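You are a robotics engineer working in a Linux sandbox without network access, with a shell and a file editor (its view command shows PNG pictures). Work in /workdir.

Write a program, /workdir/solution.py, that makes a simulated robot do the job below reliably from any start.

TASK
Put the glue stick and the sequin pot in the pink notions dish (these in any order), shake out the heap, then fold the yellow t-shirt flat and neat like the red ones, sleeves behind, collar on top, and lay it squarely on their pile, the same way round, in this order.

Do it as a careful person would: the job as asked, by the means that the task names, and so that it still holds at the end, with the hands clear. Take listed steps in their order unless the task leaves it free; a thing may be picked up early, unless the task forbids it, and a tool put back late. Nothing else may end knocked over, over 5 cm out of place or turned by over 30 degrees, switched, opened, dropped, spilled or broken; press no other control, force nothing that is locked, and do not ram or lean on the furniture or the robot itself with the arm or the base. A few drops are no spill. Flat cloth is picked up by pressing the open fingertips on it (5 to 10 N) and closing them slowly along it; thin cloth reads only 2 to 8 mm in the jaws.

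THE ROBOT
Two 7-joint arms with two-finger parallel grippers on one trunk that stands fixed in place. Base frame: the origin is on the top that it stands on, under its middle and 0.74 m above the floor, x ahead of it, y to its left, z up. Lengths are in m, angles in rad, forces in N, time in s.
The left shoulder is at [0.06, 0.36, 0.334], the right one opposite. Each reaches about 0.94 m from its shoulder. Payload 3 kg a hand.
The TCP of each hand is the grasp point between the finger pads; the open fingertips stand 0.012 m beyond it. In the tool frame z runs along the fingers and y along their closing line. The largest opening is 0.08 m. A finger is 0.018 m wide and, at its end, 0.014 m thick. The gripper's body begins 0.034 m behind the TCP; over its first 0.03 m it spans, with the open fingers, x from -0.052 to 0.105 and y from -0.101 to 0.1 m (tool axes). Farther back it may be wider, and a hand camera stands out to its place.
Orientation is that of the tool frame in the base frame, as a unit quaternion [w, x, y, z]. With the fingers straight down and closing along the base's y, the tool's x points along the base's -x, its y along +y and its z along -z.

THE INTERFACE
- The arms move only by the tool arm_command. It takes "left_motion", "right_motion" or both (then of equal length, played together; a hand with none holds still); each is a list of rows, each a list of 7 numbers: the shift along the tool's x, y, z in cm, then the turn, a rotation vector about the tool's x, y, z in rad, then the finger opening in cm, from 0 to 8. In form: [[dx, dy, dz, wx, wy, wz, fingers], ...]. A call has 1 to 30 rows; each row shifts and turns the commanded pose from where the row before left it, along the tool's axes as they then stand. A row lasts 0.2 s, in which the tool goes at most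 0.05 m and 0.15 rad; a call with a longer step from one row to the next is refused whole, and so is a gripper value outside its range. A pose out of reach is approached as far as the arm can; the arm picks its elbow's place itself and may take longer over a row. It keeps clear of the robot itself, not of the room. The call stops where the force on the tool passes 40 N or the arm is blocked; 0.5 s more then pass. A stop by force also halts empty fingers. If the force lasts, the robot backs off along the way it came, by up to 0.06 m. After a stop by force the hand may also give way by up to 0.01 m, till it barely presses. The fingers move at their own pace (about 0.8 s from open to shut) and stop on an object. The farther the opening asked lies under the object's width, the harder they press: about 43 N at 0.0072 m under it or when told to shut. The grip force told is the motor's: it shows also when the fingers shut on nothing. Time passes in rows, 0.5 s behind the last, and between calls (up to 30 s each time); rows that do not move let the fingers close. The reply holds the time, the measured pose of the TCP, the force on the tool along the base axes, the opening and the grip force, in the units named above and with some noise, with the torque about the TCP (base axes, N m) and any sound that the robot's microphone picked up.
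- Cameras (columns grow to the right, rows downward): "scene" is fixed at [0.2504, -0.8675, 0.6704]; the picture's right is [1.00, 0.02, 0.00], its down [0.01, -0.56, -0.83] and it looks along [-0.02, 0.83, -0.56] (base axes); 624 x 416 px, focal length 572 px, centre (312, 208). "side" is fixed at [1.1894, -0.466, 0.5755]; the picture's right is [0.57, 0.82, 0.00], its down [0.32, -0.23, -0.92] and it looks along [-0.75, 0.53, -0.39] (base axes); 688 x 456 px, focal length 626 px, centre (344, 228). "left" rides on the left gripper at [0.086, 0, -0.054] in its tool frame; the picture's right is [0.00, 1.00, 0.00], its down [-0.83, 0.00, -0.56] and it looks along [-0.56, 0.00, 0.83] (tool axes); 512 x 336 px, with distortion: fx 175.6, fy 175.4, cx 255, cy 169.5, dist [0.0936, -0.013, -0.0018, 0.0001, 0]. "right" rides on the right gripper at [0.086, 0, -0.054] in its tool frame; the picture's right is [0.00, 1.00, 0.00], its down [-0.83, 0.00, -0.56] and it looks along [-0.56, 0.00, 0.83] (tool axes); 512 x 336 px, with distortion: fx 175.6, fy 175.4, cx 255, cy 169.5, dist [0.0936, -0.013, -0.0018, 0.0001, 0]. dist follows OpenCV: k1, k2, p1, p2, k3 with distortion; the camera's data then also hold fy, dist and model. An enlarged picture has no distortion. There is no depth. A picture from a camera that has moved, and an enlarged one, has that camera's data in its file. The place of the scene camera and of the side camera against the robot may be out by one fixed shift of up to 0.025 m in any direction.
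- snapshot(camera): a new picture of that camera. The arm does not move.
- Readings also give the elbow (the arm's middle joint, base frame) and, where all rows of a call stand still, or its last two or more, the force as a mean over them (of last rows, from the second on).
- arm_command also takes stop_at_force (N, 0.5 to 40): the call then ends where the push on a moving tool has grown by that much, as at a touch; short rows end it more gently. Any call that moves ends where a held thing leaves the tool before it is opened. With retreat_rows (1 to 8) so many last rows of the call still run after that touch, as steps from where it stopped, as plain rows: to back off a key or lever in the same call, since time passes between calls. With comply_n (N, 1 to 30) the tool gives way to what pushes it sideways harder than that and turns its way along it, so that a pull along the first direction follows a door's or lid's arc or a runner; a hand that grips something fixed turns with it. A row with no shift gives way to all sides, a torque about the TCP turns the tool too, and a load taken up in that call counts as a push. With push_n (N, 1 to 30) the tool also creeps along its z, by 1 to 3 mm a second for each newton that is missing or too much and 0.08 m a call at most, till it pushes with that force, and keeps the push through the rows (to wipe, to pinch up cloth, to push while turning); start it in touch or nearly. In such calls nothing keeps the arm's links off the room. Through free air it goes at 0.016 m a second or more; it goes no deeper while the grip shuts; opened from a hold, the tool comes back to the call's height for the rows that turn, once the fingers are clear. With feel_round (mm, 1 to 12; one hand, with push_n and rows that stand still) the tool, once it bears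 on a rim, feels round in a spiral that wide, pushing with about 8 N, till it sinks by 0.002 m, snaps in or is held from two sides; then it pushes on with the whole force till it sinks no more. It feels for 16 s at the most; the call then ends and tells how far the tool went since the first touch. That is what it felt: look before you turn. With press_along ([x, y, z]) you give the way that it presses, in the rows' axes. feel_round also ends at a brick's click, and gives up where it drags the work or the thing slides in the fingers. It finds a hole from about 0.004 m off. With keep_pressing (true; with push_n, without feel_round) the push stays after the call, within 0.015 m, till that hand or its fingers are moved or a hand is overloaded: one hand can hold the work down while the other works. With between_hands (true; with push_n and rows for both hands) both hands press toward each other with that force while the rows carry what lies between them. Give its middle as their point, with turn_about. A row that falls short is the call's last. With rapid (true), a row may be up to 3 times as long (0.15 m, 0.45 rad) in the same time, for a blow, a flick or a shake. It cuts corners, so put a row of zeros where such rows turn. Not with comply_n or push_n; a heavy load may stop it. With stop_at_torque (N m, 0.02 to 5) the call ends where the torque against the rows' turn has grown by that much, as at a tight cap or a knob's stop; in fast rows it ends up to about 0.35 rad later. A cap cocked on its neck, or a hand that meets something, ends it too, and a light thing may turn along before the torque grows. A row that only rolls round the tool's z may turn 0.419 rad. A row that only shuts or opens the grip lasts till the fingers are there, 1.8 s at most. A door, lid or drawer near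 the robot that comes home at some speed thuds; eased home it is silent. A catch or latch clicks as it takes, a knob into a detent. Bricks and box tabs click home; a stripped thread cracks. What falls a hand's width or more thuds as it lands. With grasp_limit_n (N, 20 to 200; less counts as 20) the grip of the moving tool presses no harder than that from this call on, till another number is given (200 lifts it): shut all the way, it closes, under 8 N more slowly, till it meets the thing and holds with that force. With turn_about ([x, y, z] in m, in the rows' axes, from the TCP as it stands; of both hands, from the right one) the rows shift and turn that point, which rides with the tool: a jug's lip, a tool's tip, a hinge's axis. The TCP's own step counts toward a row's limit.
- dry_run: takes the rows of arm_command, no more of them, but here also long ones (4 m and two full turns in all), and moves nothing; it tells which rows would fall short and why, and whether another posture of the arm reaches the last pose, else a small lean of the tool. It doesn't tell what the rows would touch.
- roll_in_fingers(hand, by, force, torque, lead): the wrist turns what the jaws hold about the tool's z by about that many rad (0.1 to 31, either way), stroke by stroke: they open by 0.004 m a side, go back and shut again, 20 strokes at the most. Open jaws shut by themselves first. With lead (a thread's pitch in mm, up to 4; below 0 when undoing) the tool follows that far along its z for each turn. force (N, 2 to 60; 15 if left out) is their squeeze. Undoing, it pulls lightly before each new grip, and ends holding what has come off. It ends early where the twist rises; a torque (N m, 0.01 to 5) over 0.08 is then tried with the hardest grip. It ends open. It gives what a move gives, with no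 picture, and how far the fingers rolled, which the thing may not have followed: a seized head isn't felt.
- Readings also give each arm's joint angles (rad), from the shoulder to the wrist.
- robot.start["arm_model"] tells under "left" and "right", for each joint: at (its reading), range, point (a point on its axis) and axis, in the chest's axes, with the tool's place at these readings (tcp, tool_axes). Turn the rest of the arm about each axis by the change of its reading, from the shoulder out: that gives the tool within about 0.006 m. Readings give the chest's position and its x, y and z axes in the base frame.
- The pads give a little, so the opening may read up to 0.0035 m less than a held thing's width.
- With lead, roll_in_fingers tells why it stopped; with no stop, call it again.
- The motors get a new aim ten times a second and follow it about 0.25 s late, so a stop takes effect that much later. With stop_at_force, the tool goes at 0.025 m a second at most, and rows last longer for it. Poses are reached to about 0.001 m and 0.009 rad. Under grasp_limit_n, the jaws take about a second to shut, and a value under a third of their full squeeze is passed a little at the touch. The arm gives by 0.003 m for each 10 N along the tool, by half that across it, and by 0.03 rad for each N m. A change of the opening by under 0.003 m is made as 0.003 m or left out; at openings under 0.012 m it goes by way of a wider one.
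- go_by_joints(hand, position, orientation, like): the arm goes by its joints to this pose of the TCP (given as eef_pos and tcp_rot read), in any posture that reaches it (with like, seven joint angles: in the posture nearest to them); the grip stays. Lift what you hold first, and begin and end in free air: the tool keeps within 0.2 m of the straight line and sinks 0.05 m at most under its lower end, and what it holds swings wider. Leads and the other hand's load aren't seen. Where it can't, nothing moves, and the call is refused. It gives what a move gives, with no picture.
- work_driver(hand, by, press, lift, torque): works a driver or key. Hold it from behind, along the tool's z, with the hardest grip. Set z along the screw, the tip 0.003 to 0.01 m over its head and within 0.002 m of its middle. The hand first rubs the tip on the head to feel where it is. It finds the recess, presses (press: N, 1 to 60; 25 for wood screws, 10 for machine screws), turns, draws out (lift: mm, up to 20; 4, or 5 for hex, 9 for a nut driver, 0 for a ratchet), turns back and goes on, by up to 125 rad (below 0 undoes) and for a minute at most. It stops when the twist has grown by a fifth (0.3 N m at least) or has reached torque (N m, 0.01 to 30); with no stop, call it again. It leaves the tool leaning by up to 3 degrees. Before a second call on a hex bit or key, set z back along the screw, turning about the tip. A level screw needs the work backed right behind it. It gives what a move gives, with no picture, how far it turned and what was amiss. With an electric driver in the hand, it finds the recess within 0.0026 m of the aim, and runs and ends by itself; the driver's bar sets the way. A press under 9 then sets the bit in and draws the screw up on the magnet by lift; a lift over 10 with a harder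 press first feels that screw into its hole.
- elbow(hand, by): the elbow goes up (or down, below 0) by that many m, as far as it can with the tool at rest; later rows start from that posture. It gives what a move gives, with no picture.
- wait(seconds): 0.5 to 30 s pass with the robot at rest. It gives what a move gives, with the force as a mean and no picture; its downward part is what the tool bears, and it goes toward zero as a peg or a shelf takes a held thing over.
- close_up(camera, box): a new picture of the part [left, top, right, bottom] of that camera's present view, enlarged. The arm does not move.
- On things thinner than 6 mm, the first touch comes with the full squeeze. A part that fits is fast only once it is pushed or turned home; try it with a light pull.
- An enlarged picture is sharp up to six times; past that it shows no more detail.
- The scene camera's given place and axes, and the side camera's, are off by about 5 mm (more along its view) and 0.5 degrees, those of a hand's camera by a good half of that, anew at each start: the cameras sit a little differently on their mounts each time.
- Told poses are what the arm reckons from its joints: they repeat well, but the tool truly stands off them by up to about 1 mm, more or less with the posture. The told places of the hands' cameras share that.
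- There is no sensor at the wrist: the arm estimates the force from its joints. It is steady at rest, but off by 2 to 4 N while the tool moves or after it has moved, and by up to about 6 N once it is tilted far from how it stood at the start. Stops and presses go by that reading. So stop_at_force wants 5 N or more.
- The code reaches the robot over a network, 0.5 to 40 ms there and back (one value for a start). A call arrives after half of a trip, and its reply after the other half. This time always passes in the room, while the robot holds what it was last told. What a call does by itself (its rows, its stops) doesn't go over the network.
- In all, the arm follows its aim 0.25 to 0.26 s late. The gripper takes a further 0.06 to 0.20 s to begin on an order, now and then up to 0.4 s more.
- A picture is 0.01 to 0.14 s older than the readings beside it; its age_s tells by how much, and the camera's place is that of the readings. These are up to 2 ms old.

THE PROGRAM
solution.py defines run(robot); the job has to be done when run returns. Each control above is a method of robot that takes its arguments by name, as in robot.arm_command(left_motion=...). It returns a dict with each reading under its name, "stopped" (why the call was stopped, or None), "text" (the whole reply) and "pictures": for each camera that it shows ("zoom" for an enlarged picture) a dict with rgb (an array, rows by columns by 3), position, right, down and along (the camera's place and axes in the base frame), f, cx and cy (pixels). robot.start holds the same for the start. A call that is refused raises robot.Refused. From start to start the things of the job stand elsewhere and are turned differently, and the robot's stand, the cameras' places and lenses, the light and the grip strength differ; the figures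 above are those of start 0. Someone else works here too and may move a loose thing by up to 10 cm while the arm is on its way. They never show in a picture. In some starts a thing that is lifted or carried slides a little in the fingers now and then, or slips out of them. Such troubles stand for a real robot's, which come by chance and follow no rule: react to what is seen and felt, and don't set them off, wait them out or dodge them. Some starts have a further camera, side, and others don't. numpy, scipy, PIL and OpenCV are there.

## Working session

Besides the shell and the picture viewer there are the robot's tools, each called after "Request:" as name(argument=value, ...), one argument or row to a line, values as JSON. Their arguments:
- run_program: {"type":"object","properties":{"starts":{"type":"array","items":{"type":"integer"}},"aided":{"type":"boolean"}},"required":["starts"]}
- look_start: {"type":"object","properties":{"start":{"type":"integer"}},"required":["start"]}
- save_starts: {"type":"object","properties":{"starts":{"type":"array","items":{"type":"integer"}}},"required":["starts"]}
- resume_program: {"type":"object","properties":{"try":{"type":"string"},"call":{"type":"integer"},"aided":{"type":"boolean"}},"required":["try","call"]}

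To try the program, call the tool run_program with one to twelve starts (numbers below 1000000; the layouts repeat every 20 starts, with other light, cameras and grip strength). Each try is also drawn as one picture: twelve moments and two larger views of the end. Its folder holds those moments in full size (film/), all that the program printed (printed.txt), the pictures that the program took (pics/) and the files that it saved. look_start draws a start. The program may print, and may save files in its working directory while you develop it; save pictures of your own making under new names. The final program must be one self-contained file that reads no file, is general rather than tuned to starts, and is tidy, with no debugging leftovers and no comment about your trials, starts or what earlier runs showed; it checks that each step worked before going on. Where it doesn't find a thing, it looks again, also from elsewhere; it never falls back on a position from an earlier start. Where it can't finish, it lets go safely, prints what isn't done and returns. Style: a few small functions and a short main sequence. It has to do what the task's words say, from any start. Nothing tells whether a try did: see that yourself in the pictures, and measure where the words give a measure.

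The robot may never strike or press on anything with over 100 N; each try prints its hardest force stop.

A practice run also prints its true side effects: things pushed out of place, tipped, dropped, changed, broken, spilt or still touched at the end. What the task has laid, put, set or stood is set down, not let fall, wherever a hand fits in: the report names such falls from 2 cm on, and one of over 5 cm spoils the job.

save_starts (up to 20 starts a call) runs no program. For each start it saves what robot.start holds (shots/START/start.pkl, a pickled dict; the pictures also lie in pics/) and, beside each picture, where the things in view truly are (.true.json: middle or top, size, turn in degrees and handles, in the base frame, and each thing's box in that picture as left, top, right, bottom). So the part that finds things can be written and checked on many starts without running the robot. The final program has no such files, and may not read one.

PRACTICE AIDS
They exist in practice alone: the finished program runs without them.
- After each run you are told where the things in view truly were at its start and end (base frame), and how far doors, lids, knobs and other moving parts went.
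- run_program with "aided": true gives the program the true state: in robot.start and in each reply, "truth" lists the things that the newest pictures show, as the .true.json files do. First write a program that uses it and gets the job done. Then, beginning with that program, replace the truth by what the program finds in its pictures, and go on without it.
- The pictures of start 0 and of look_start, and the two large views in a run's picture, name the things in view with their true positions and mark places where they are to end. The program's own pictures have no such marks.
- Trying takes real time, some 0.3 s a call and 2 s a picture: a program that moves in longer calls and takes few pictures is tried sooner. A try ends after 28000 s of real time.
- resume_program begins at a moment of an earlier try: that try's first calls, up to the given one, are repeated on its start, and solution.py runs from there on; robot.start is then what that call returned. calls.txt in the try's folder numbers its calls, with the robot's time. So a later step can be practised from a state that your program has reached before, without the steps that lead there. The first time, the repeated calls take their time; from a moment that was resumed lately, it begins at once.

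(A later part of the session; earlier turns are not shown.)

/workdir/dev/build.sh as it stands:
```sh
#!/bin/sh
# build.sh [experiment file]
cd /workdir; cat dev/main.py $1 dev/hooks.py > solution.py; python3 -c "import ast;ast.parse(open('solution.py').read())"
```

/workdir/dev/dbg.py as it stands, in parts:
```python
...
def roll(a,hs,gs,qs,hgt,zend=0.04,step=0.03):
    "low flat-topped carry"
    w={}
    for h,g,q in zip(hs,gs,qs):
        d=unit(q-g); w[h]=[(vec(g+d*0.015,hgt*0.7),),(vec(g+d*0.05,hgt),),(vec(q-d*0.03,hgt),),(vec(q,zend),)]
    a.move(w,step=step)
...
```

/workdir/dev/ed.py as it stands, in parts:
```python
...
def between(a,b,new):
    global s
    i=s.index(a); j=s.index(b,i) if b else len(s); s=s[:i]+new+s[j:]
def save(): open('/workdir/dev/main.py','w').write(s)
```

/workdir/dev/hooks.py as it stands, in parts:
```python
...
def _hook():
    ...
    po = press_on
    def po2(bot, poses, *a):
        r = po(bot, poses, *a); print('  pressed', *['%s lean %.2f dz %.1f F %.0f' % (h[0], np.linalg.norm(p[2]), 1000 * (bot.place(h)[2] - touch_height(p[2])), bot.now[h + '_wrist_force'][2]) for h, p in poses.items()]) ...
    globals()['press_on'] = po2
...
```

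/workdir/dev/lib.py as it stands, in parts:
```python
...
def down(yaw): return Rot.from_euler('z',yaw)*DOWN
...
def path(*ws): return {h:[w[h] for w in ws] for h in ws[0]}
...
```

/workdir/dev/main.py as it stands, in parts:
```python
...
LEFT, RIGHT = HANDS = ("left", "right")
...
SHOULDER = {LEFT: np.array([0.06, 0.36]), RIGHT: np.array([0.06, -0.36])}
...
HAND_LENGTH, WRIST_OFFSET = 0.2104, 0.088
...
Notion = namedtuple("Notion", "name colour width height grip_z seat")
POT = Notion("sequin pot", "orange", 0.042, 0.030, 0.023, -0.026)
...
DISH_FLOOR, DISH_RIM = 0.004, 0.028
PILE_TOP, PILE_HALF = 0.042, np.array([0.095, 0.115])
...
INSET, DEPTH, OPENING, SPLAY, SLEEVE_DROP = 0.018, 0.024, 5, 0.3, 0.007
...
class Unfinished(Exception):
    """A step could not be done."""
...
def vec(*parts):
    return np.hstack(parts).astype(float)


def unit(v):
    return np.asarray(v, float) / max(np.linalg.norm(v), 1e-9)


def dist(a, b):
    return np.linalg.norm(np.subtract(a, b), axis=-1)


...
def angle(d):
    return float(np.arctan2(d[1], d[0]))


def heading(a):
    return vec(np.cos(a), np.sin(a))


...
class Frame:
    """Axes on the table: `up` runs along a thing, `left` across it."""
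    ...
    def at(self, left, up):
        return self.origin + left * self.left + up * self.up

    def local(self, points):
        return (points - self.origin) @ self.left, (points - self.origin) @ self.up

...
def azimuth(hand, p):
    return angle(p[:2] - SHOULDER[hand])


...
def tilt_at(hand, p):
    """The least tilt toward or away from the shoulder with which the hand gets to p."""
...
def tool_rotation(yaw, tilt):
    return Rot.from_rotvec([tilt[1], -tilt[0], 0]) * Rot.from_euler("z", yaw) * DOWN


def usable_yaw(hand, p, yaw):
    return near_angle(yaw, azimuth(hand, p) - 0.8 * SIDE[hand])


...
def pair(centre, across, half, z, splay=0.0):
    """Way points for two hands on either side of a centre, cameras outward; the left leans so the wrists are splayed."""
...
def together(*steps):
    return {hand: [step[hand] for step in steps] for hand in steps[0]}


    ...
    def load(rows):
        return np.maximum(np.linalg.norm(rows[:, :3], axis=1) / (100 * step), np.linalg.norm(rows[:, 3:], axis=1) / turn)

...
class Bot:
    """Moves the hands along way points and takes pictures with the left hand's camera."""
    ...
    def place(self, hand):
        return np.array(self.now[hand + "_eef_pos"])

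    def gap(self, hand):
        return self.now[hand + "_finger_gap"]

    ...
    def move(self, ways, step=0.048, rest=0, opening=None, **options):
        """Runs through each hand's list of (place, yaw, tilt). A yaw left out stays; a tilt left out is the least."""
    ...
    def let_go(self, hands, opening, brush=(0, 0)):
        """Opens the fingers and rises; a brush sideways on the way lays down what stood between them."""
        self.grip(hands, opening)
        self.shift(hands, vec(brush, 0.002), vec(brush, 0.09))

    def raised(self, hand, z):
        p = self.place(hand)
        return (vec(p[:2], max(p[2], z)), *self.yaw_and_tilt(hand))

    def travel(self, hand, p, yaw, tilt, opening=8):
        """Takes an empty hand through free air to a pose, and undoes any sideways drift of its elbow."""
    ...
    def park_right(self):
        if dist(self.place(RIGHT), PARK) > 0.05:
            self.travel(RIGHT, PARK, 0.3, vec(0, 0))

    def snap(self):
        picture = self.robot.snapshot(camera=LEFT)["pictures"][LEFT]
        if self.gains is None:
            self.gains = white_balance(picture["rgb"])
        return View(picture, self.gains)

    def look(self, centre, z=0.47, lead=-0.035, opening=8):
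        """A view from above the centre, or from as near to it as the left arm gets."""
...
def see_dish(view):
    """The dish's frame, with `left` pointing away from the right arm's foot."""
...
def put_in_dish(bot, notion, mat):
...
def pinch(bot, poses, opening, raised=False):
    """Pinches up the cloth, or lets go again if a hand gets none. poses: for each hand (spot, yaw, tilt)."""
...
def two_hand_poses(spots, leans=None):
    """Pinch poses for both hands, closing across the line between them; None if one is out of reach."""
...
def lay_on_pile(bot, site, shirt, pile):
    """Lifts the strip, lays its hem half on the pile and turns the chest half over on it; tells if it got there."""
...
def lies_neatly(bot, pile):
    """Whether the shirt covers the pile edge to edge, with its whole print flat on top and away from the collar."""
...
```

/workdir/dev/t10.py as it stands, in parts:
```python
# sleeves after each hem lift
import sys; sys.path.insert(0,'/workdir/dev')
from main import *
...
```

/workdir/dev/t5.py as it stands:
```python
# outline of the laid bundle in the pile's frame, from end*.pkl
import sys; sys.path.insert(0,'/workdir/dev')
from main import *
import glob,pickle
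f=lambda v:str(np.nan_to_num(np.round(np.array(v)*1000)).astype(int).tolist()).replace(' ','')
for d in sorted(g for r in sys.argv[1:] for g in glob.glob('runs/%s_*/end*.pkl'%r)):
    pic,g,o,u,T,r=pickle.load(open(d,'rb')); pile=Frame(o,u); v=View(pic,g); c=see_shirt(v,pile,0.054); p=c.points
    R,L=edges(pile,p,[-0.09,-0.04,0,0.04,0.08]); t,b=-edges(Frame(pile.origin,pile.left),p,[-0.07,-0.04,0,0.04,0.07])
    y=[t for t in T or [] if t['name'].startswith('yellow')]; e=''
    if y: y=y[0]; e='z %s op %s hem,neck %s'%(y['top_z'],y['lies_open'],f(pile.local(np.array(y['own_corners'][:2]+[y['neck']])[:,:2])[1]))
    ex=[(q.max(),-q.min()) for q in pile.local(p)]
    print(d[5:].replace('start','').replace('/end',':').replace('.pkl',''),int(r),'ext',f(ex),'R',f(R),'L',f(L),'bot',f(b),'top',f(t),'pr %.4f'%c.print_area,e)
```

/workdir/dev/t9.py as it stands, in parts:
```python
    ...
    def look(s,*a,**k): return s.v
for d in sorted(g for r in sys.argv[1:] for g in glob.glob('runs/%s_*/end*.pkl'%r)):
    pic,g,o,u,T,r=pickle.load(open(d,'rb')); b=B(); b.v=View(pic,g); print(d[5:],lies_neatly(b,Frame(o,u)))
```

```bash
cd /workdir && python3 - <<'E'
import sys; sys.path.insert(0,'dev'); from ed import rep, between, save
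rep('"yellow": (31, 60, 0.45)','"yellow": (31, 68, 0.45)')
rep('''POT = Notion("sequin pot", "orange", 0.042, 0.030, 0.023, -0.026)
GLUE = Notion("glue stick", "purple", 0.025, 0.072, 0.052, 0.030)''','''POT = Notion("sequin pot", "orange", 0.042, 0.030, 0.023, (0.01, -0.026))
GLUE = Notion("glue stick", "purple", 0.025, 0.072, 0.052, (0.014, 0.028))''')
between('def set_in_dish(','def put_in_dish(','''def over_seat(dish, notion, z, room):
    """The way point over the thing's seat in the dish, leaning so that the wrist has that much room from the right arm."""
    p = vec(dish.at(*notion.seat), z)
    to_foot = SHOULDER[RIGHT] - p[:2]
    lean = max(0, room - np.linalg.norm(to_foot)) / HAND_LENGTH
    return p, usable_yaw(LEFT, p, angle(-dish.left)), tilt_at(LEFT, p) + lean * unit(to_foot)


def set_in_dish(bot, notion, dish, grip_z):
    """Carries the thing over the table to its seat in the dish, and lets go once it is down."""
    high, low = grip_z + 0.135, grip_z + DISH_FLOOR + 0.001
    inward = vec(SHOULDER[LEFT] + 0.5 * heading(azimuth(LEFT, bot.place(LEFT))), high)
    bot.move({LEFT: [bot.raised(LEFT, high), (inward,)]})
    for room in (0.195, 0.22, 0.25):
        bot.move({LEFT: [over_seat(dish, notion, high, room)]})
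        if bot.gap(LEFT) < 0.01:
            return
        now = see_dish(bot.snap())
        dish = now if now and dist(now.origin, dish.origin) > 0.015 else dish
        bot.move({LEFT: [over_seat(dish, notion, z, room) for z in (high, low + 0.04)]})
        bot.move({LEFT: [over_seat(dish, notion, low, room)]}, stop_at_force=7)
        if bot.place(LEFT)[2] < low + (0.035 if bot.now["stopped"] else 0.008):
            bot.let_go([LEFT], 100 * bot.gap(LEFT) + 1.0)
            return
    raise Unfinished("the hand does not get down into the dish")


''')
rep("spot = dish.at(0.008, notion.seat)","spot = dish.at(*notion.seat)")
rep('''        self.move({hand: [self.raised(hand, 0.16), (p, yaw, tilt)]}, opening=opening)''','''        self.move({hand: [self.raised(hand, 0.16)[:1], (p, yaw, tilt)]}, opening=opening)''')
save()
E
sed -i 's/    def po2(bot, poses, \*a):/    def po2(bot, poses, *a, **k):/; s/r = po(bot, poses, \*a);/r = po(bot, poses, *a, **k);/' dev/hooks.py
cat > dev/x2.py <<'E'

def _experiment(robot):
    bot = Bot(robot); bot.park_right()
    for c, up in (((0.135, -0.207), -50), ((0.12, -0.23), -50), ((0.2, -0.28), -50), ((0.08, -0.2), -10)):
        dish = Frame(c, heading(np.radians(up)))
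        for notion in (GLUE, POT):
            bot.travel(LEFT, vec(0.35, -0.05, 0.25), -1.0, vec(0, 0))
            for room in (0.195, 0.22, 0.25):
                print('DISH', c, notion.name, room, round(dist(dish.at(*notion.seat), SHOULDER[RIGHT]), 3), np.linalg.norm(over_seat(dish, notion, 0.1, room)[2]).round(2))
                bot.move({LEFT: [over_seat(dish, notion, notion.grip_z + 0.135, room)]}, opening=4)
                bot.move({LEFT: [over_seat(dish, notion, notion.grip_z + 0.006, room)]})
                print('   stopped:', bot.now['stopped'])
                if bot.place(LEFT)[2] < notion.grip_z + 0.012: break
    pile = Frame((0.393, 0.011), (-1, 0)); half = 0.069
    def over_pile(up, z, roll=0.0, wider=0.0):
        points = pair(pile.at(0, up), -pile.left, half + wider, PILE_TOP + z, SPLAY)
        return {hand: (p, yaw, tilt - roll * pile.up) for hand, (p, yaw, tilt) in points.items()}
    def setup():
        bot.park_right(); bot.travel(LEFT, vec(0.4, 0.15, 0.3), -1.0, vec(0, 0))
        p, yaw, tilt = over_pile(0.081, 0.065, 0.25)[LEFT]
        bot.now = robot.go_by_joints(hand=LEFT, position=list(p), orientation=list(np.roll(tool_rotation(yaw, tilt).as_quat(), 1)), like=[2.3, -0.5, -1.8, 2.8, -1.9, 0.3, 0.7])
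        bot.move({RIGHT: [over_pile(0.081, 0.2, 0.25, 0.05)[RIGHT], over_pile(0.081, 0.065, 0.25)[RIGHT]]})
    print('A'); setup()
    bot.move(together(over_pile(0.075, 0.15, 0.1), over_pile(-0.03, 0.26, wider=0.06))); print('   stopped:', bot.now['stopped'])
    bot.look(pile.origin, z=0.4, lead=0.066)
    print('B'); setup()
    bot.move(together(over_pile(0.081, 0.075, 0.05), over_pile(0.07, 0.15), over_pile(-0.03, 0.26, wider=0.06)))
    bot.look(pile.origin, z=0.4, lead=0.066)
E
sh dev/build.sh dev/x2.py
```

```text
(no output)
```

Request:
run_program(
  starts=[3],
  aided=true,
)

```text
start 3: the program ran to its end; ended at 95 s after 47 calls; force stops 0; side effects: none; picture: runs/033_start3/film.png
truly, at the start (base frame, m): glue stick middle [0.649, 0.111, 0.036], turned 110.0 degrees; pink notions dish top [0.539, -0.247, 0.004], turned 100.0 degrees; sequin pot middle [0.594, 0.536, 0.015], turned 71.0 degrees; yellow t-shirt middle [0.603, 0.329, 0.032], its own corners (two of the hem, then the upper outer ends) [[0.524, 0.325, 0.001], [0.596, 0.334, 0.001], [0.652, 0.231, 0.001], [0.548, 0.406, 0.001]], the middle of its top edge [0.687, 0.307, 0.005], 21% lying open; folded red t-shirt middle [0.504, -0.045, 0.031], turned 87.0 degrees; notions dish middle [0.539, -0.247, 0.014], turned 100.0 degrees; folded red t-shirt middle [0.506, -0.033, 0.01], turned 84.0 degrees
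truly, at the end (base frame, m): glue stick middle [0.649, 0.111, 0.036], turned 110.0 degrees; pink notions dish top [0.539, -0.247, 0.004], turned 100.0 degrees; sequin pot middle [0.594, 0.536, 0.015], turned 71.0 degrees; yellow t-shirt middle [0.603, 0.329, 0.032], its own corners (two of the hem, then the upper outer ends) [[0.524, 0.325, 0.001], [0.596, 0.334, 0.001], [0.652, 0.231, 0.001], [0.548, 0.406, 0.001]], the middle of its top edge [0.687, 0.307, 0.005], 21% lying open; folded red t-shirt middle [0.504, -0.045, 0.031], turned 87.0 degrees; folded red t-shirt middle [0.506, -0.033, 0.01], turned 84.0 degrees
```

```bash
cd /workdir; cut -c1-200 runs/033_start3/log.txt
```

```text
   #1 n10 t3 r [0.36, -0.499, 0.419] g80.0 F[-2, -2, -2] q[0.0, -0.8, -0.3, 2.5, -0.2, 1.4, -0.5]
   #2 n11 t6 l [0.351, -0.049, 0.25] g80.0 F[0, 1, 0] q[0.5, -0.0, 0.5, 2.3, 0.0, 0.8, -0.1]
DISH (0.135, -0.207) glue stick 0.195 0.175 0.1
   #3 n10 t9 l [0.163, -0.22, 0.187] g40.2 F[1, 2, 1] q[0.7, 0.4, 0.7, 2.1, -0.2, 0.7, -0.9]
   #4 n3 t10 l [0.163, -0.22, 0.058] g40.2 F[0, 2, 0] q[0.9, 0.6, 0.5, 2.1, -0.5, 0.5, -0.8]
   stopped: None
   #5 n13 t14 l [0.35, -0.05, 0.249] g80.0 F[0, -2, 1] q[0.5, -0.0, 0.4, 2.3, 0.0, 0.8, -0.1]
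DISH (0.135, -0.207) sequin pot 0.195 0.191 0.02
   #6 n10 t16 l [0.126, -0.18, 0.157] g40.2 F[0, 2, 0] q[0.8, 0.3, 0.6, 2.2, -0.3, 0.7, -0.8]
   #7 n3 t17 l [0.126, -0.181, 0.029] g40.2 F[0, 0, 1] q[1.0, 0.6, 0.4, 2.2, -0.5, 0.4, -0.6]
   stopped: None
   #8 n13 t20 l [0.35, -0.048, 0.25] g80.0 F[1, 2, 1] q[0.5, -0.0, 0.4, 2.3, 0.0, 0.8, -0.1]
DISH (0.12, -0.23) glue stick 0.195 0.147 0.23
   #9 n11 t23 l [0.148, -0.242, 0.186] g40.2 F[1, 0, 2] q[0.8, 0.4, 0.7, 2.1, -0.1, 0.6, -1.0]
   #10 n3 t24 l [0.149, -0.243, 0.093] g40.2 F[1, 0, 2] q[0.9, 0.6, 0.5, 2.1, -0.2, 0.4, -0.9]
  ! #10 left hand out of reach, approached as far as the arm can: row 3 (row 3: the arm would meet the robot's body; short by 0.036 m and 0.0 rad)
   stopped: None
DISH (0.12, -0.23) glue stick 0.22 0.147 0.35
   #11 n2 t25 l [0.149, -0.242, 0.187] g40.2 F[0, 0, 1] q[0.6, 0.4, 0.8, 2.2, -0.0, 0.5, -1.1]
   #12 n3 t26 l [0.148, -0.243, 0.059] g40.2 F[-1, 2, 1] q[0.8, 0.7, 0.5, 2.1, -0.2, 0.2, -1.1]
   stopped: None
   #13 n14 t28 l [0.148, -0.243, 0.088] g80.0 F[0, 0, -1] q[0.9, 0.6, 0.5, 2.1, -0.2, 0.4, -1.0]
  ! #13 left hand out of reach, approached as far as the arm can: row 1 (row 1: the arm would meet the robot's body; short by 0.004 m and 0.017 rad)
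   #14 n0 t30 l [0.35, -0.05, 0.25] g80.0 F[1, 0, 0] q[0.2, -0.0, 0.7, 2.3, 0.0, 0.8, -0.1]
DISH (0.12, -0.23) sequin pot 0.195 0.164 0.15
   #15 n11 t32 l [0.11, -0.204, 0.158] g40.2 F[-1, 0, 0] q[0.6, 0.4, 0.8, 2.2, -0.5, 0.5, -0.7]
   #16 n3 t33 l [0.11, -0.204, 0.029] g40.2 F[0, 1, 0] q[0.9, 0.7, 0.5, 2.2, -0.8, 0.3, -0.5]
   stopped: None
   #17 n13 t34 l [0.11, -0.204, 0.098] g80.0 F[0, 1, 1] q[0.8, 0.5, 0.7, 2.2, -0.6, 0.5, -0.6]
  ! #17 left hand out of reach, approached as far as the arm can: row 2 (row 2: the arm would meet the other arm; short by 0.018 m and 0.017 rad)
   #18 n0 t36 l [0.35, -0.05, 0.251] g80.0 F[0, 1, 0] q[0.9, -0.0, 0.0, 2.3, 0.0, 0.8, -0.0]
DISH (0.2, -0.28) glue stick 0.195 0.182 0.06
   #19 n10 t39 l [0.228, -0.293, 0.186] g40.2 F[1, 1, 1] q[1.0, 0.6, 0.3, 1.7, -0.1, 0.9, -1.1]
   #20 n3 t41 l [0.228, -0.293, 0.058] g40.2 F[0, 1, 0] q[1.0, 0.8, 0.4, 1.7, -0.3, 0.7, -1.0]
   stopped: None
   #21 n13 t44 l [0.35, -0.049, 0.25] g80.0 F[-1, 2, 0] q[0.6, -0.0, 0.4, 2.3, 0.0, 0.8, -0.0]
DISH (0.2, -0.28) sequin pot 0.195 0.169 0.13
   #22 n11 t47 l [0.19, -0.254, 0.159] g40.2 F[1, 1, 1] q[0.8, 0.5, 0.6, 2.0, -0.3, 0.7, -0.9]
   #23 n3 t48 l [0.192, -0.254, 0.029] g40.2 F[0, 2, 1] q[0.9, 0.8, 0.5, 1.9, -0.4, 0.5, -0.9]
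   stopped: None
   #24 n13 t51 l [0.35, -0.049, 0.249] g80.0 F[1, 0, 1] q[0.6, -0.0, 0.4, 2.3, 0.0, 0.8, -0.1]
DISH (0.08, -0.2) glue stick 0.195 0.176 0.09
   #25 n6 t53 l [0.109, -0.191, 0.188] g40.2 F[0, 1, 0] q[0.9, 0.2, 0.5, 2.3, -0.1, 0.6, -0.2]
   #26 n3 t54 l [0.11, -0.192, 0.058] g40.2 F[1, 1, 2] q[1.1, 0.5, 0.4, 2.2, -0.4, 0.4, -0.0]
   stopped: None
   #27 n10 t55 l [0.11, -0.191, 0.122] g80.0 F[1, 1, -1] q[1.0, 0.4, 0.5, 2.2, -0.3, 0.6, -0.1]
  ! #27 left hand out of reach, approached as far as the arm can: row 2 (row 2: the arm would meet the other arm; short by 0.004 m and 0.0 rad)
   #28 n0 t57 l [0.35, -0.05, 0.25] g80.0 F[-1, 1, 1] q[0.9, -0.0, 0.0, 2.3, 0.0, 0.8, -0.0]
DISH (0.08, -0.2) sequin pot 0.195 0.174 0.1
   #29 n8 t59 l [0.066, -0.181, 0.162] g40.2 F[0, 0, 1] q[1.3, 0.2, 0.3, 2.3, -0.1, 0.5, -0.1]
  ! #29 left hand out of reach, approached as far as the arm can: row 8 (row 8: the arm would meet the other arm; short by 0.012 m and 0.035 rad)
   #30 n3 t60 l [0.06, -0.184, 0.073] g40.2 F[1, 1, 1] q[1.3, 0.4, 0.2, 2.3, -0.3, 0.3, 0.0]
  ! #30 left hand out of reach, approached as far as the arm can: row 3 (row 3: the arm would meet the robot's body; short by 0.044 m and 0.017 rad)
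   stopped: None
DISH (0.08, -0.2) sequin pot 0.22 0.174 0.22
   #31 n2 t62 l [0.056, -0.185, 0.158] g40.2 F[0, 1, 0] q[0.8, 0.3, 0.8, 2.4, -0.5, 0.4, 0.2]
   #32 n3 t63 l [0.055, -0.186, 0.029] g40.2 F[0, 2, 1] q[1.1, 0.6, 0.3, 2.2, -1.0, 0.2, 0.6]
   stopped: None
A
   #33 n14 t64 l [0.055, -0.186, 0.109] g80.0 F[-1, 1, 0] q[0.9, 0.4, 0.7, 2.3, -0.6, 0.5, 0.2]
  ! #33 left hand out of reach, approached as far as the arm can: row 2 (row 2: the arm would meet the other arm; short by 0.008 m and 0.017 rad)
   #34 n0 t66 l [0.4, 0.15, 0.3] g80.0 F[1, 0, 0] q[0.6, -0.4, -0.0, 2.6, -0.0, 1.0, -0.4]
   #35 n0 t70 l [0.312, 0.08, 0.107] g80.0 F[2, 0, 0] q[2.3, -0.5, -1.8, 2.8, -1.9, 0.4, 0.7]
   #36 n13 t73 r [0.311, -0.057, 0.108] g80.0 F[-2, -2, -2] q[0.3, 0.0, 0.5, 2.8, -0.9, 0.3, 0.1]
   #37 n6 t74 l [0.315, 0.08, 0.145] g80.0 F[1, 1, 0] q[2.0, -0.5, -1.5, 2.8, -1.5, 0.3, 0.3] r [0.314, -0.058, 0.149] g80.0 F[0, -1, 0] q[0.5, -0.1, 0.4, 2.8, -0.3, 0.3, -0.4]
  ! #37 left hand out of reach, approached as far as the arm can: row 1 (row 1: the arm would meet the robot's body; short by 0.004 m and 0.0 rad)
   stopped: None
   #38 n13 t77 r [0.359, -0.499, 0.42] g80.0 F[0, -2, -1] q[-0.2, -0.8, -0.2, 2.5, -0.1, 1.4, -0.6]
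   #39 n10 t80 l [0.439, -0.036, 0.401] g80.0 F[-1, 0, 2] q[2.9, -0.5, -1.8, 1.6, -0.4, 1.7, 0.3]
B
   #41 n8 t82 l [0.402, 0.15, 0.299] g80.0 F[0, 1, 1] q[1.7, -0.8, -1.0, 2.5, -0.7, 1.2, 0.1]
   #42 n0 t84 l [0.312, 0.08, 0.107] g80.0 F[0, 2, 1] q[2.3, -0.5, -1.8, 2.8, -1.9, 0.3, 0.7]
   #43 n13 t88 r [0.311, -0.057, 0.108] g80.0 F[-1, -2, -2] q[0.0, 0.1, 0.8, 2.8, -1.0, 0.3, 0.1]
   #44 n8 t90 l [0.423, 0.14, 0.302] g80.0 F[-1, 0, 1] q[1.7, -1.0, -1.2, 2.6, -0.8, 1.0, -0.5] r [0.425, -0.118, 0.303] g80.0 F[-1, -1, 0] q[-0.0, -0.4, 0.6, 2.5, 0.2, 1.0, -1.2]
   #45 n10 t93 r [0.357, -0.499, 0.419] g80.0 F[-1, -2, -1] q[-0.6, -0.8, 0.1, 2.5, 0.1, 1.4, -0.8]
   #46 n9 t95 l [0.439, -0.037, 0.399] g80.0 F[0, 0, 0] q[2.9, -0.5, -1.8, 1.6, -0.4, 1.7, 0.3]
END [{'name': 'yellow t-shirt', 'centre': [0.603, 0.329, 0.032], 'corners': [[0.502, 0.381, 0.003], [0.651, 0.212, 0.008], [0.701, 0.285, 0.002], [0.532, 0.429, 0.004]], 'top_z': 0.111, 'own_corners':
```

```bash
cd /workdir && python3 dev/t5.py 030 | cut -c1-200 | grep -v "^$" | head -50
```

```text
030_180:1 1 ext [[106,98],[128,109]] R [-70,-83,-88,-96,-79] L [105,105,103,97,94] bot [-98,-107,-104,-107,-105] top [123,128,115,126,112] pr 0.0057 z 0.086 op 0.29 hem,neck [67,56,120]
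030_180:2 1 ext [[105,100],[127,112]] R [-72,-86,-89,-99,-86] L [104,104,102,98,95] bot [-102,-110,-111,-107,-105] top [124,119,113,127,116] pr 0.0055 z 0.08 op 0.3 hem,neck [70,57,120]
030_180:3 1 ext [[94,100],[123,115]] R [-85,-89,-99,-93,-80] L [92,92,93,92,94] bot [-113,-114,-113,-113,-112] top [120,123,113,116,109] pr 0.0056 z 0.076 op 0.29 hem,neck [75,60,117]
030_181:1 1 ext [[107,93],[117,109]] R [-89,-92,-93,-92,-86] L [106,107,102,96,93] bot [-106,-107,-108,-105,-101] top [111,115,98,112,105] pr 0.0000 z 0.091 op 0.28 hem,neck [72,65,99]
030_181:2 1 ext [[106,94],[116,111]] R [-89,-93,-94,-94,-89] L [106,106,101,98,94] bot [-109,-110,-111,-109,-106] top [111,114,102,113,109] pr 0.0063 z 0.074 op 0.29 hem,neck [73,66,104]
030_182:1 1 ext [[92,92],[116,116]] R [-82,-85,-86,-86,-91] L [92,91,92,90,90] bot [-113,-115,-116,-115,-114] top [105,105,103,113,94] pr 0.0060 z 0.081 op 0.27 hem,neck [72,55,108]
030_182:2 1 ext [[93,94],[116,118]] R [-81,-87,-86,-88,-93] L [92,92,92,92,93] bot [-115,-117,-117,-117,-114] top [105,113,107,114,92] pr 0.0058 z 0.08 op 0.28 hem,neck [73,56,112]
030_183:1 0 ext [[95,92],[92,112]] R [-91,-88,-86,-87,-92] L [90,91,92,94,92] bot [-108,-7,-7,1,-112] top [92,84,79,82,85] pr 0.0000 z 0.092 op 0.25 hem,neck [77,78,72]
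030_183:2 1 ext [[95,92],[105,113]] R [-88,-87,-85,-88,-91] L [92,91,93,95,93] bot [-111,-8,-8,0,-113] top [90,103,99,99,93] pr 0.0000 z 0.083 op 0.26 hem,neck [77,78,102]
030_183:3 1 ext [[107,89],[111,114]] R [-77,-81,-87,-87,-83] L [107,102,99,96,95] bot [-112,-114,3,3,6] top [95,101,98,104,111] pr 0.0000 z 0.081 op 0.27 hem,neck [80,72,101]
030_184:1 1 ext [[106,90],[128,119]] R [-68,-82,-87,-83,-90] L [106,102,100,98,94] bot [-90,-113,-118,-117,-115] top [108,122,117,127,120] pr 0.0064 z 0.089 op 0.29 hem,neck [54,80,118]
030_184:2 1 ext [[101,93],[125,119]] R [-70,-85,-89,-89,-92] L [100,99,99,97,95] bot [-91,-114,-118,-118,-118] top [109,124,115,123,119] pr 0.0062 z 0.087 op 0.29 hem,neck [54,80,117]
030_184:3 1 ext [[106,87],[125,118]] R [-85,-86,-86,-82,-84] L [106,104,101,104,96] bot [-117,-118,-118,-118,-117] top [113,120,113,109,116] pr 0.0062 z 0.081 op 0.3 hem,neck [69,58,112]
030_187:1 1 ext [[108,86],[130,108]] R [-71,-73,-74,-79,-85] L [107,102,103,106,103] bot [-102,-107,-106,-108,-107] top [113,121,116,120,130] pr 0.0062 z 0.087 op 0.29 hem,neck [64,48,115]
030_187:2 1 ext [[105,91],[132,111]] R [-71,-74,-76,-82,-90] L [103,100,101,104,100] bot [-105,-107,-111,-110,-107] top [115,126,120,112,124] pr 0.0061 z 0.081 op 0.29 hem,neck [66,49,113]
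030_187:3 1 ext [[94,80],[123,114]] R [-77,-75,-76,-78,-78] L [92,89,90,92,92] bot [-110,-112,-113,-113,-111] top [115,123,112,111,115] pr 0.0063 z 0.082 op 0.26 hem,neck [69,58,109]
030_189:1 1 ext [[102,96],[119,107]] R [-75,-83,-93,-96,-87] L [102,99,96,94,93] bot [-101,-107,-106,-107,-105] top [110,118,110,110,111] pr 0.0058 z 0.084 op 0.28 hem,neck [77,71,109]
030_189:2 1 ext [[101,98],[119,113]] R [-76,-84,-94,-98,-90] L [101,98,94,92,90] bot [-102,-110,-113,-111,-109] top [108,117,108,115,108] pr 0.0058 z 0.077 op 0.29 hem,neck [78,69,109]
030_189:3 1 ext [[98,100],[120,118]] R [-77,-74,-76,-86,-98] L [97,96,91,87,85] bot [-112,-114,-117,-115,-112] top [106,103,104,120,104] pr 0.0062 z 0.088 op 0.27 hem,neck [72,47,103]
030_190:1 1 ext [[114,93],[123,115]] R [-87,-90,-92,-93,-82] L [100,103,107,112,113] bot [-111,-113,-113,-114,-115] top [118,119,116,114,116] pr 0.0065 z 0.075 op 0.32 hem,neck [52,55,111]
030_190:2 1 ext [[112,95],[124,116]] R [-88,-93,-94,-95,-84] L [96,100,104,109,111] bot [-111,-113,-116,-114,-114] top [117,120,117,115,115] pr 0.0064 z 0.074 op 0.32 hem,neck [53,56,114]
030_190:3 0 ext [[100,106],[139,105]] R [-104,-103,-99,-92,-91] L [76,80,86,92,97] bot [-93,-98,-102,-104,-102] top [139,133,114,123,117] pr 0.0064 z 0.082 op 0.3 hem,neck [73,31,120]
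030_196:1 1 ext [[105,93],[116,117]] R [-86,-91,-90,-85,-89] L [101,104,102,98,92] bot [-116,-116,-115,-111,-109] top [114,110,103,116,109] pr 0.0057 z 0.083 op 0.3 hem,neck [62,31,108]
030_196:2 1 ext [[104,98],[118,117]] R [-85,-91,-90,-86,-96] L [101,104,102,101,96] bot [-115,-117,-117,-114,-110] top [106,115,112,118,109] pr 0.0059 z 0.081 op 0.3 hem,neck [62,31,119]
030_197:1 0 ext [[106,102],[129,115]] R [-70,-77,-83,-102,-89] L [105,102,102,103,104] bot [-111,-115,-113,-112,-112] top [115,118,125,114,125] pr 0.0059 z 0.081 op 0.3 hem,neck [55,41,118]
030_197:2 0 ext [[106,102],[132,114]] R [-70,-76,-85,-102,-91] L [105,102,102,104,104] bot [-107,-113,-114,-112,-113] top [114,124,126,112,124] pr 0.0057 z 0.076 op 0.31 hem,neck [57,43,118]
030_197:3 1 ext [[101,90],[124,116]] R [-81,-78,-77,-82,-90] L [91,99,95,89,91] bot [-113,-115,-115,-111,-108] top [96,112,109,113,123] pr 0.0056 z 0.085 op 0.27 hem,neck [60,49,111]
030_198:1 1 ext [[108,101],[120,106]] R [-96,-96,-95,-94,-97] L [108,100,100,98,99] bot [-101,-104,-106,-103,-101] top [114,117,110,117,101] pr 0.0060 z 0.079 op 0.29 hem,neck [80,73,108]
030_198:2 1 ext [[104,101],[122,109]] R [-95,-97,-97,-95,-100] L [104,99,100,100,103] bot [-104,-107,-108,-106,-103] top [112,119,111,119,102] pr 0.0057 z 0.075 op 0.3 hem,neck [81,74,109]
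030_198:3 1 ext [[95,97],[125,113]] R [-89,-93,-94,-95,-93] L [92,94,94,94,94] bot [-109,-110,-113,-109,-107] top [124,115,114,123,105] pr 0.0057 z 0.08 op 0.29 hem,neck [73,52,110]
```

```bash
cd /workdir && cat > dev/t18.py <<'E'
# true rectangle of the laid bundle in the true frame of the top red shirt
import sys; sys.path.insert(0,'/workdir/dev')
from main import *
import glob,pickle,json
PILES={0:(0.251,-0.049,44),1:(0.334,-0.059,40),3:(0.504,-0.045,87),4:(0.294,0.001,51),5:(0.343,-0.067,38),6:(0.392,0.014,90),7:(0.346,-0.065,57),8:(0.319,-0.032,45),11:(0.351,-0.069,60),12:(0.348,-0.056,48),14:(0.326,-0.045,51),16:(0.333,-0.074,48),17:(0.26,-0.052,46),18:(0.379,0.003,79),19:(0.319,-0.056,47)}
A=[]
for d in sorted(g for r in sys.argv[1:] for g in glob.glob('runs/%s_*/end*.pkl'%r)):
    pic,g,o,u,T,r=pickle.load(open(d,'rb')); s=int(d.split('start')[1].split('/')[0])%20
    pile=Frame(PILES[s][:2],heading(np.radians(PILES[s][2]+90))) if s in PILES else Frame(o,u)
    y=[t for t in T or [] if t['name'].startswith('yellow')]
    if not y: continue
    c=np.array(y[0]['corners'])[:,:2]; l,u=pile.local(c); n=pile.local(np.array(y[0]['neck'][:2]))
    print(d[5:].replace('start','').replace('/end',':').replace('.pkl',''),int(r),np.round(np.c_[l,u]*1000).astype(int).tolist(),'neck',np.round(np.array(n)*1000),y[0]['top_z'])
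E
python3 dev/t18.py 031
```

```text
031_200:1 1 [[99, 100], [90, -106], [-103, -109], [-110, 105]] neck [  6. 120.] 0.08
031_204:1 1 [[-83, 123], [70, 120], [84, -101], [-78, -101]] neck [ -3. 107.] 0.084
031_206:1 0 [[-110, 77], [96, 89], [93, -108], [-97, -103]] neck [-14.  52.] 0.099
031_217:1 1 [[-110, 82], [87, 96], [79, -97], [-95, -101]] neck [-10. 105.] 0.086
031_220:1 1 [[78, 120], [107, -99], [-84, -116], [-88, 103]] neck [  1. 124.] 0.077
031_224:1 1 [[-90, 101], [90, 110], [92, -110], [-84, -112]] neck [ -5. 113.] 0.074
031_237:1 1 [[-83, 98], [75, 100], [83, -108], [-90, -110]] neck [-16. 102.] 0.079
031_238:1 1 [[95, 114], [79, -103], [-88, -90], [-85, 133]] neck [  0. 121.] 0.09
031_240:1 1 [[-62, 121], [82, 96], [68, -114], [-112, -103]] neck [-17. 104.] 0.077
031_244:1 1 [[-103, 108], [76, 117], [95, -85], [-84, -106]] neck [-16. 118.] 0.08
031_257:1 0 [[-92, 115], [96, 108], [92, -100], [-89, -105]] neck [-14. 129.] 0.08
```

```bash
cd /workdir && python3 - <<'E'
import sys; sys.path.insert(0,'dev'); from ed import rep, between, save
rep('''        self.move({hand: [self.raised(hand, 0.16)[:1], (p, yaw, tilt)]}, opening=opening)
''','''        for parts in (3, 1):  # it rises leaning as it is, or else upright
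            if parts == 3 or dist(self.place(hand), p) > 0.05:
                self.move({hand: [self.raised(hand, 0.16)[:parts], (p, yaw, tilt)]}, opening=opening)
''')
rep('''        for parts in (3, 1):  # it rises leaning as it is, or else upright
            if parts == 3 or dist(self.place(hand), p) > 0.05:
                self.move({hand: [self.raised(hand, 0.16)[:parts], (p, yaw, tilt)]}, opening=opening)
''','''        self.move({hand: [self.raised(hand, 0.16), (p, yaw, tilt)]}, opening=opening)
        if dist(self.place(hand), p) > 0.05:  # it could not rise leaning as it was
            self.move({hand: [(self.raised(hand, 0.16)[0],), (p, yaw, tilt)]})
''')
rep('''INSET, DEPTH, OPENING, SPLAY, SLEEVE_DROP = 0.018, 0.024, 5, 0.3, 0.007
LEANS_AT_PINCH, STRETCH = {LEFT: 0.35, RIGHT: 0.0}, 0.0
''','''SPLAY = 0.3  # the left hand's lean that keeps the wrists apart when the hands work side by side
''')
rep("np.clip(tip_up, 0.32, 0.36) - SLEEVE_DROP)","np.clip(tip_up, 0.32, 0.36) - 0.007)")
rep("min(left, -right) + 0.004) - INSET","min(left, -right) + 0.004) - 0.018")
rep("top - DEPTH)","top - 0.024)")
rep("pinch(bot, poses, OPENING)","pinch(bot, poses, 5)")
rep("two_hand_poses(spots, LEANS_AT_PINCH)","two_hand_poses(spots, SPLAY)")
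rep("def two_hand_poses(spots, leans=None):","def two_hand_poses(spots, splay=0.0):")
rep('''        if leans and np.linalg.norm(tilt) < leans[hand]:
            tilt = heading(yaw) * leans[hand]
''','''        if hand == LEFT and np.linalg.norm(tilt) < splay:
            tilt = heading(yaw) * splay
''')
rep("/ 2 + STRETCH, ","/ 2 + 0.004, ")
rep('''    bot.move(together(over_pile(0.075, 0.15, 0.1), over_pile(-0.03, 0.26, wider=0.06)))
''','''    bot.move(together(over_pile(0.081, 0.078, 0.05), over_pile(0.075, 0.15), over_pile(-0.03, 0.26, wider=0.06)))
''')
rep('''    for up in (-0.092, 0.02, 0.095):
''','''    bot.look(pile.origin)
    for up in (-0.092, 0.02, 0.095):
''')
rep('''        if shirt and lay_on_pile(bot, site, shirt, pile) and lies_neatly(bot, pile):
            return
''','''        if shirt and lay_on_pile(bot, site, shirt, pile):
            pat_down(bot, pile)
            if lies_neatly(bot, pile):
                return
''')
save()
E
cat > dev/x1.py <<'E'

MOST_FOLDS = 1
_pd = pat_down
def pat_down(bot, pile):
    lies_neatly(bot, pile); _pd(bot, pile)
E
sh dev/build.sh dev/x1.py
```

```text
(no output)
```

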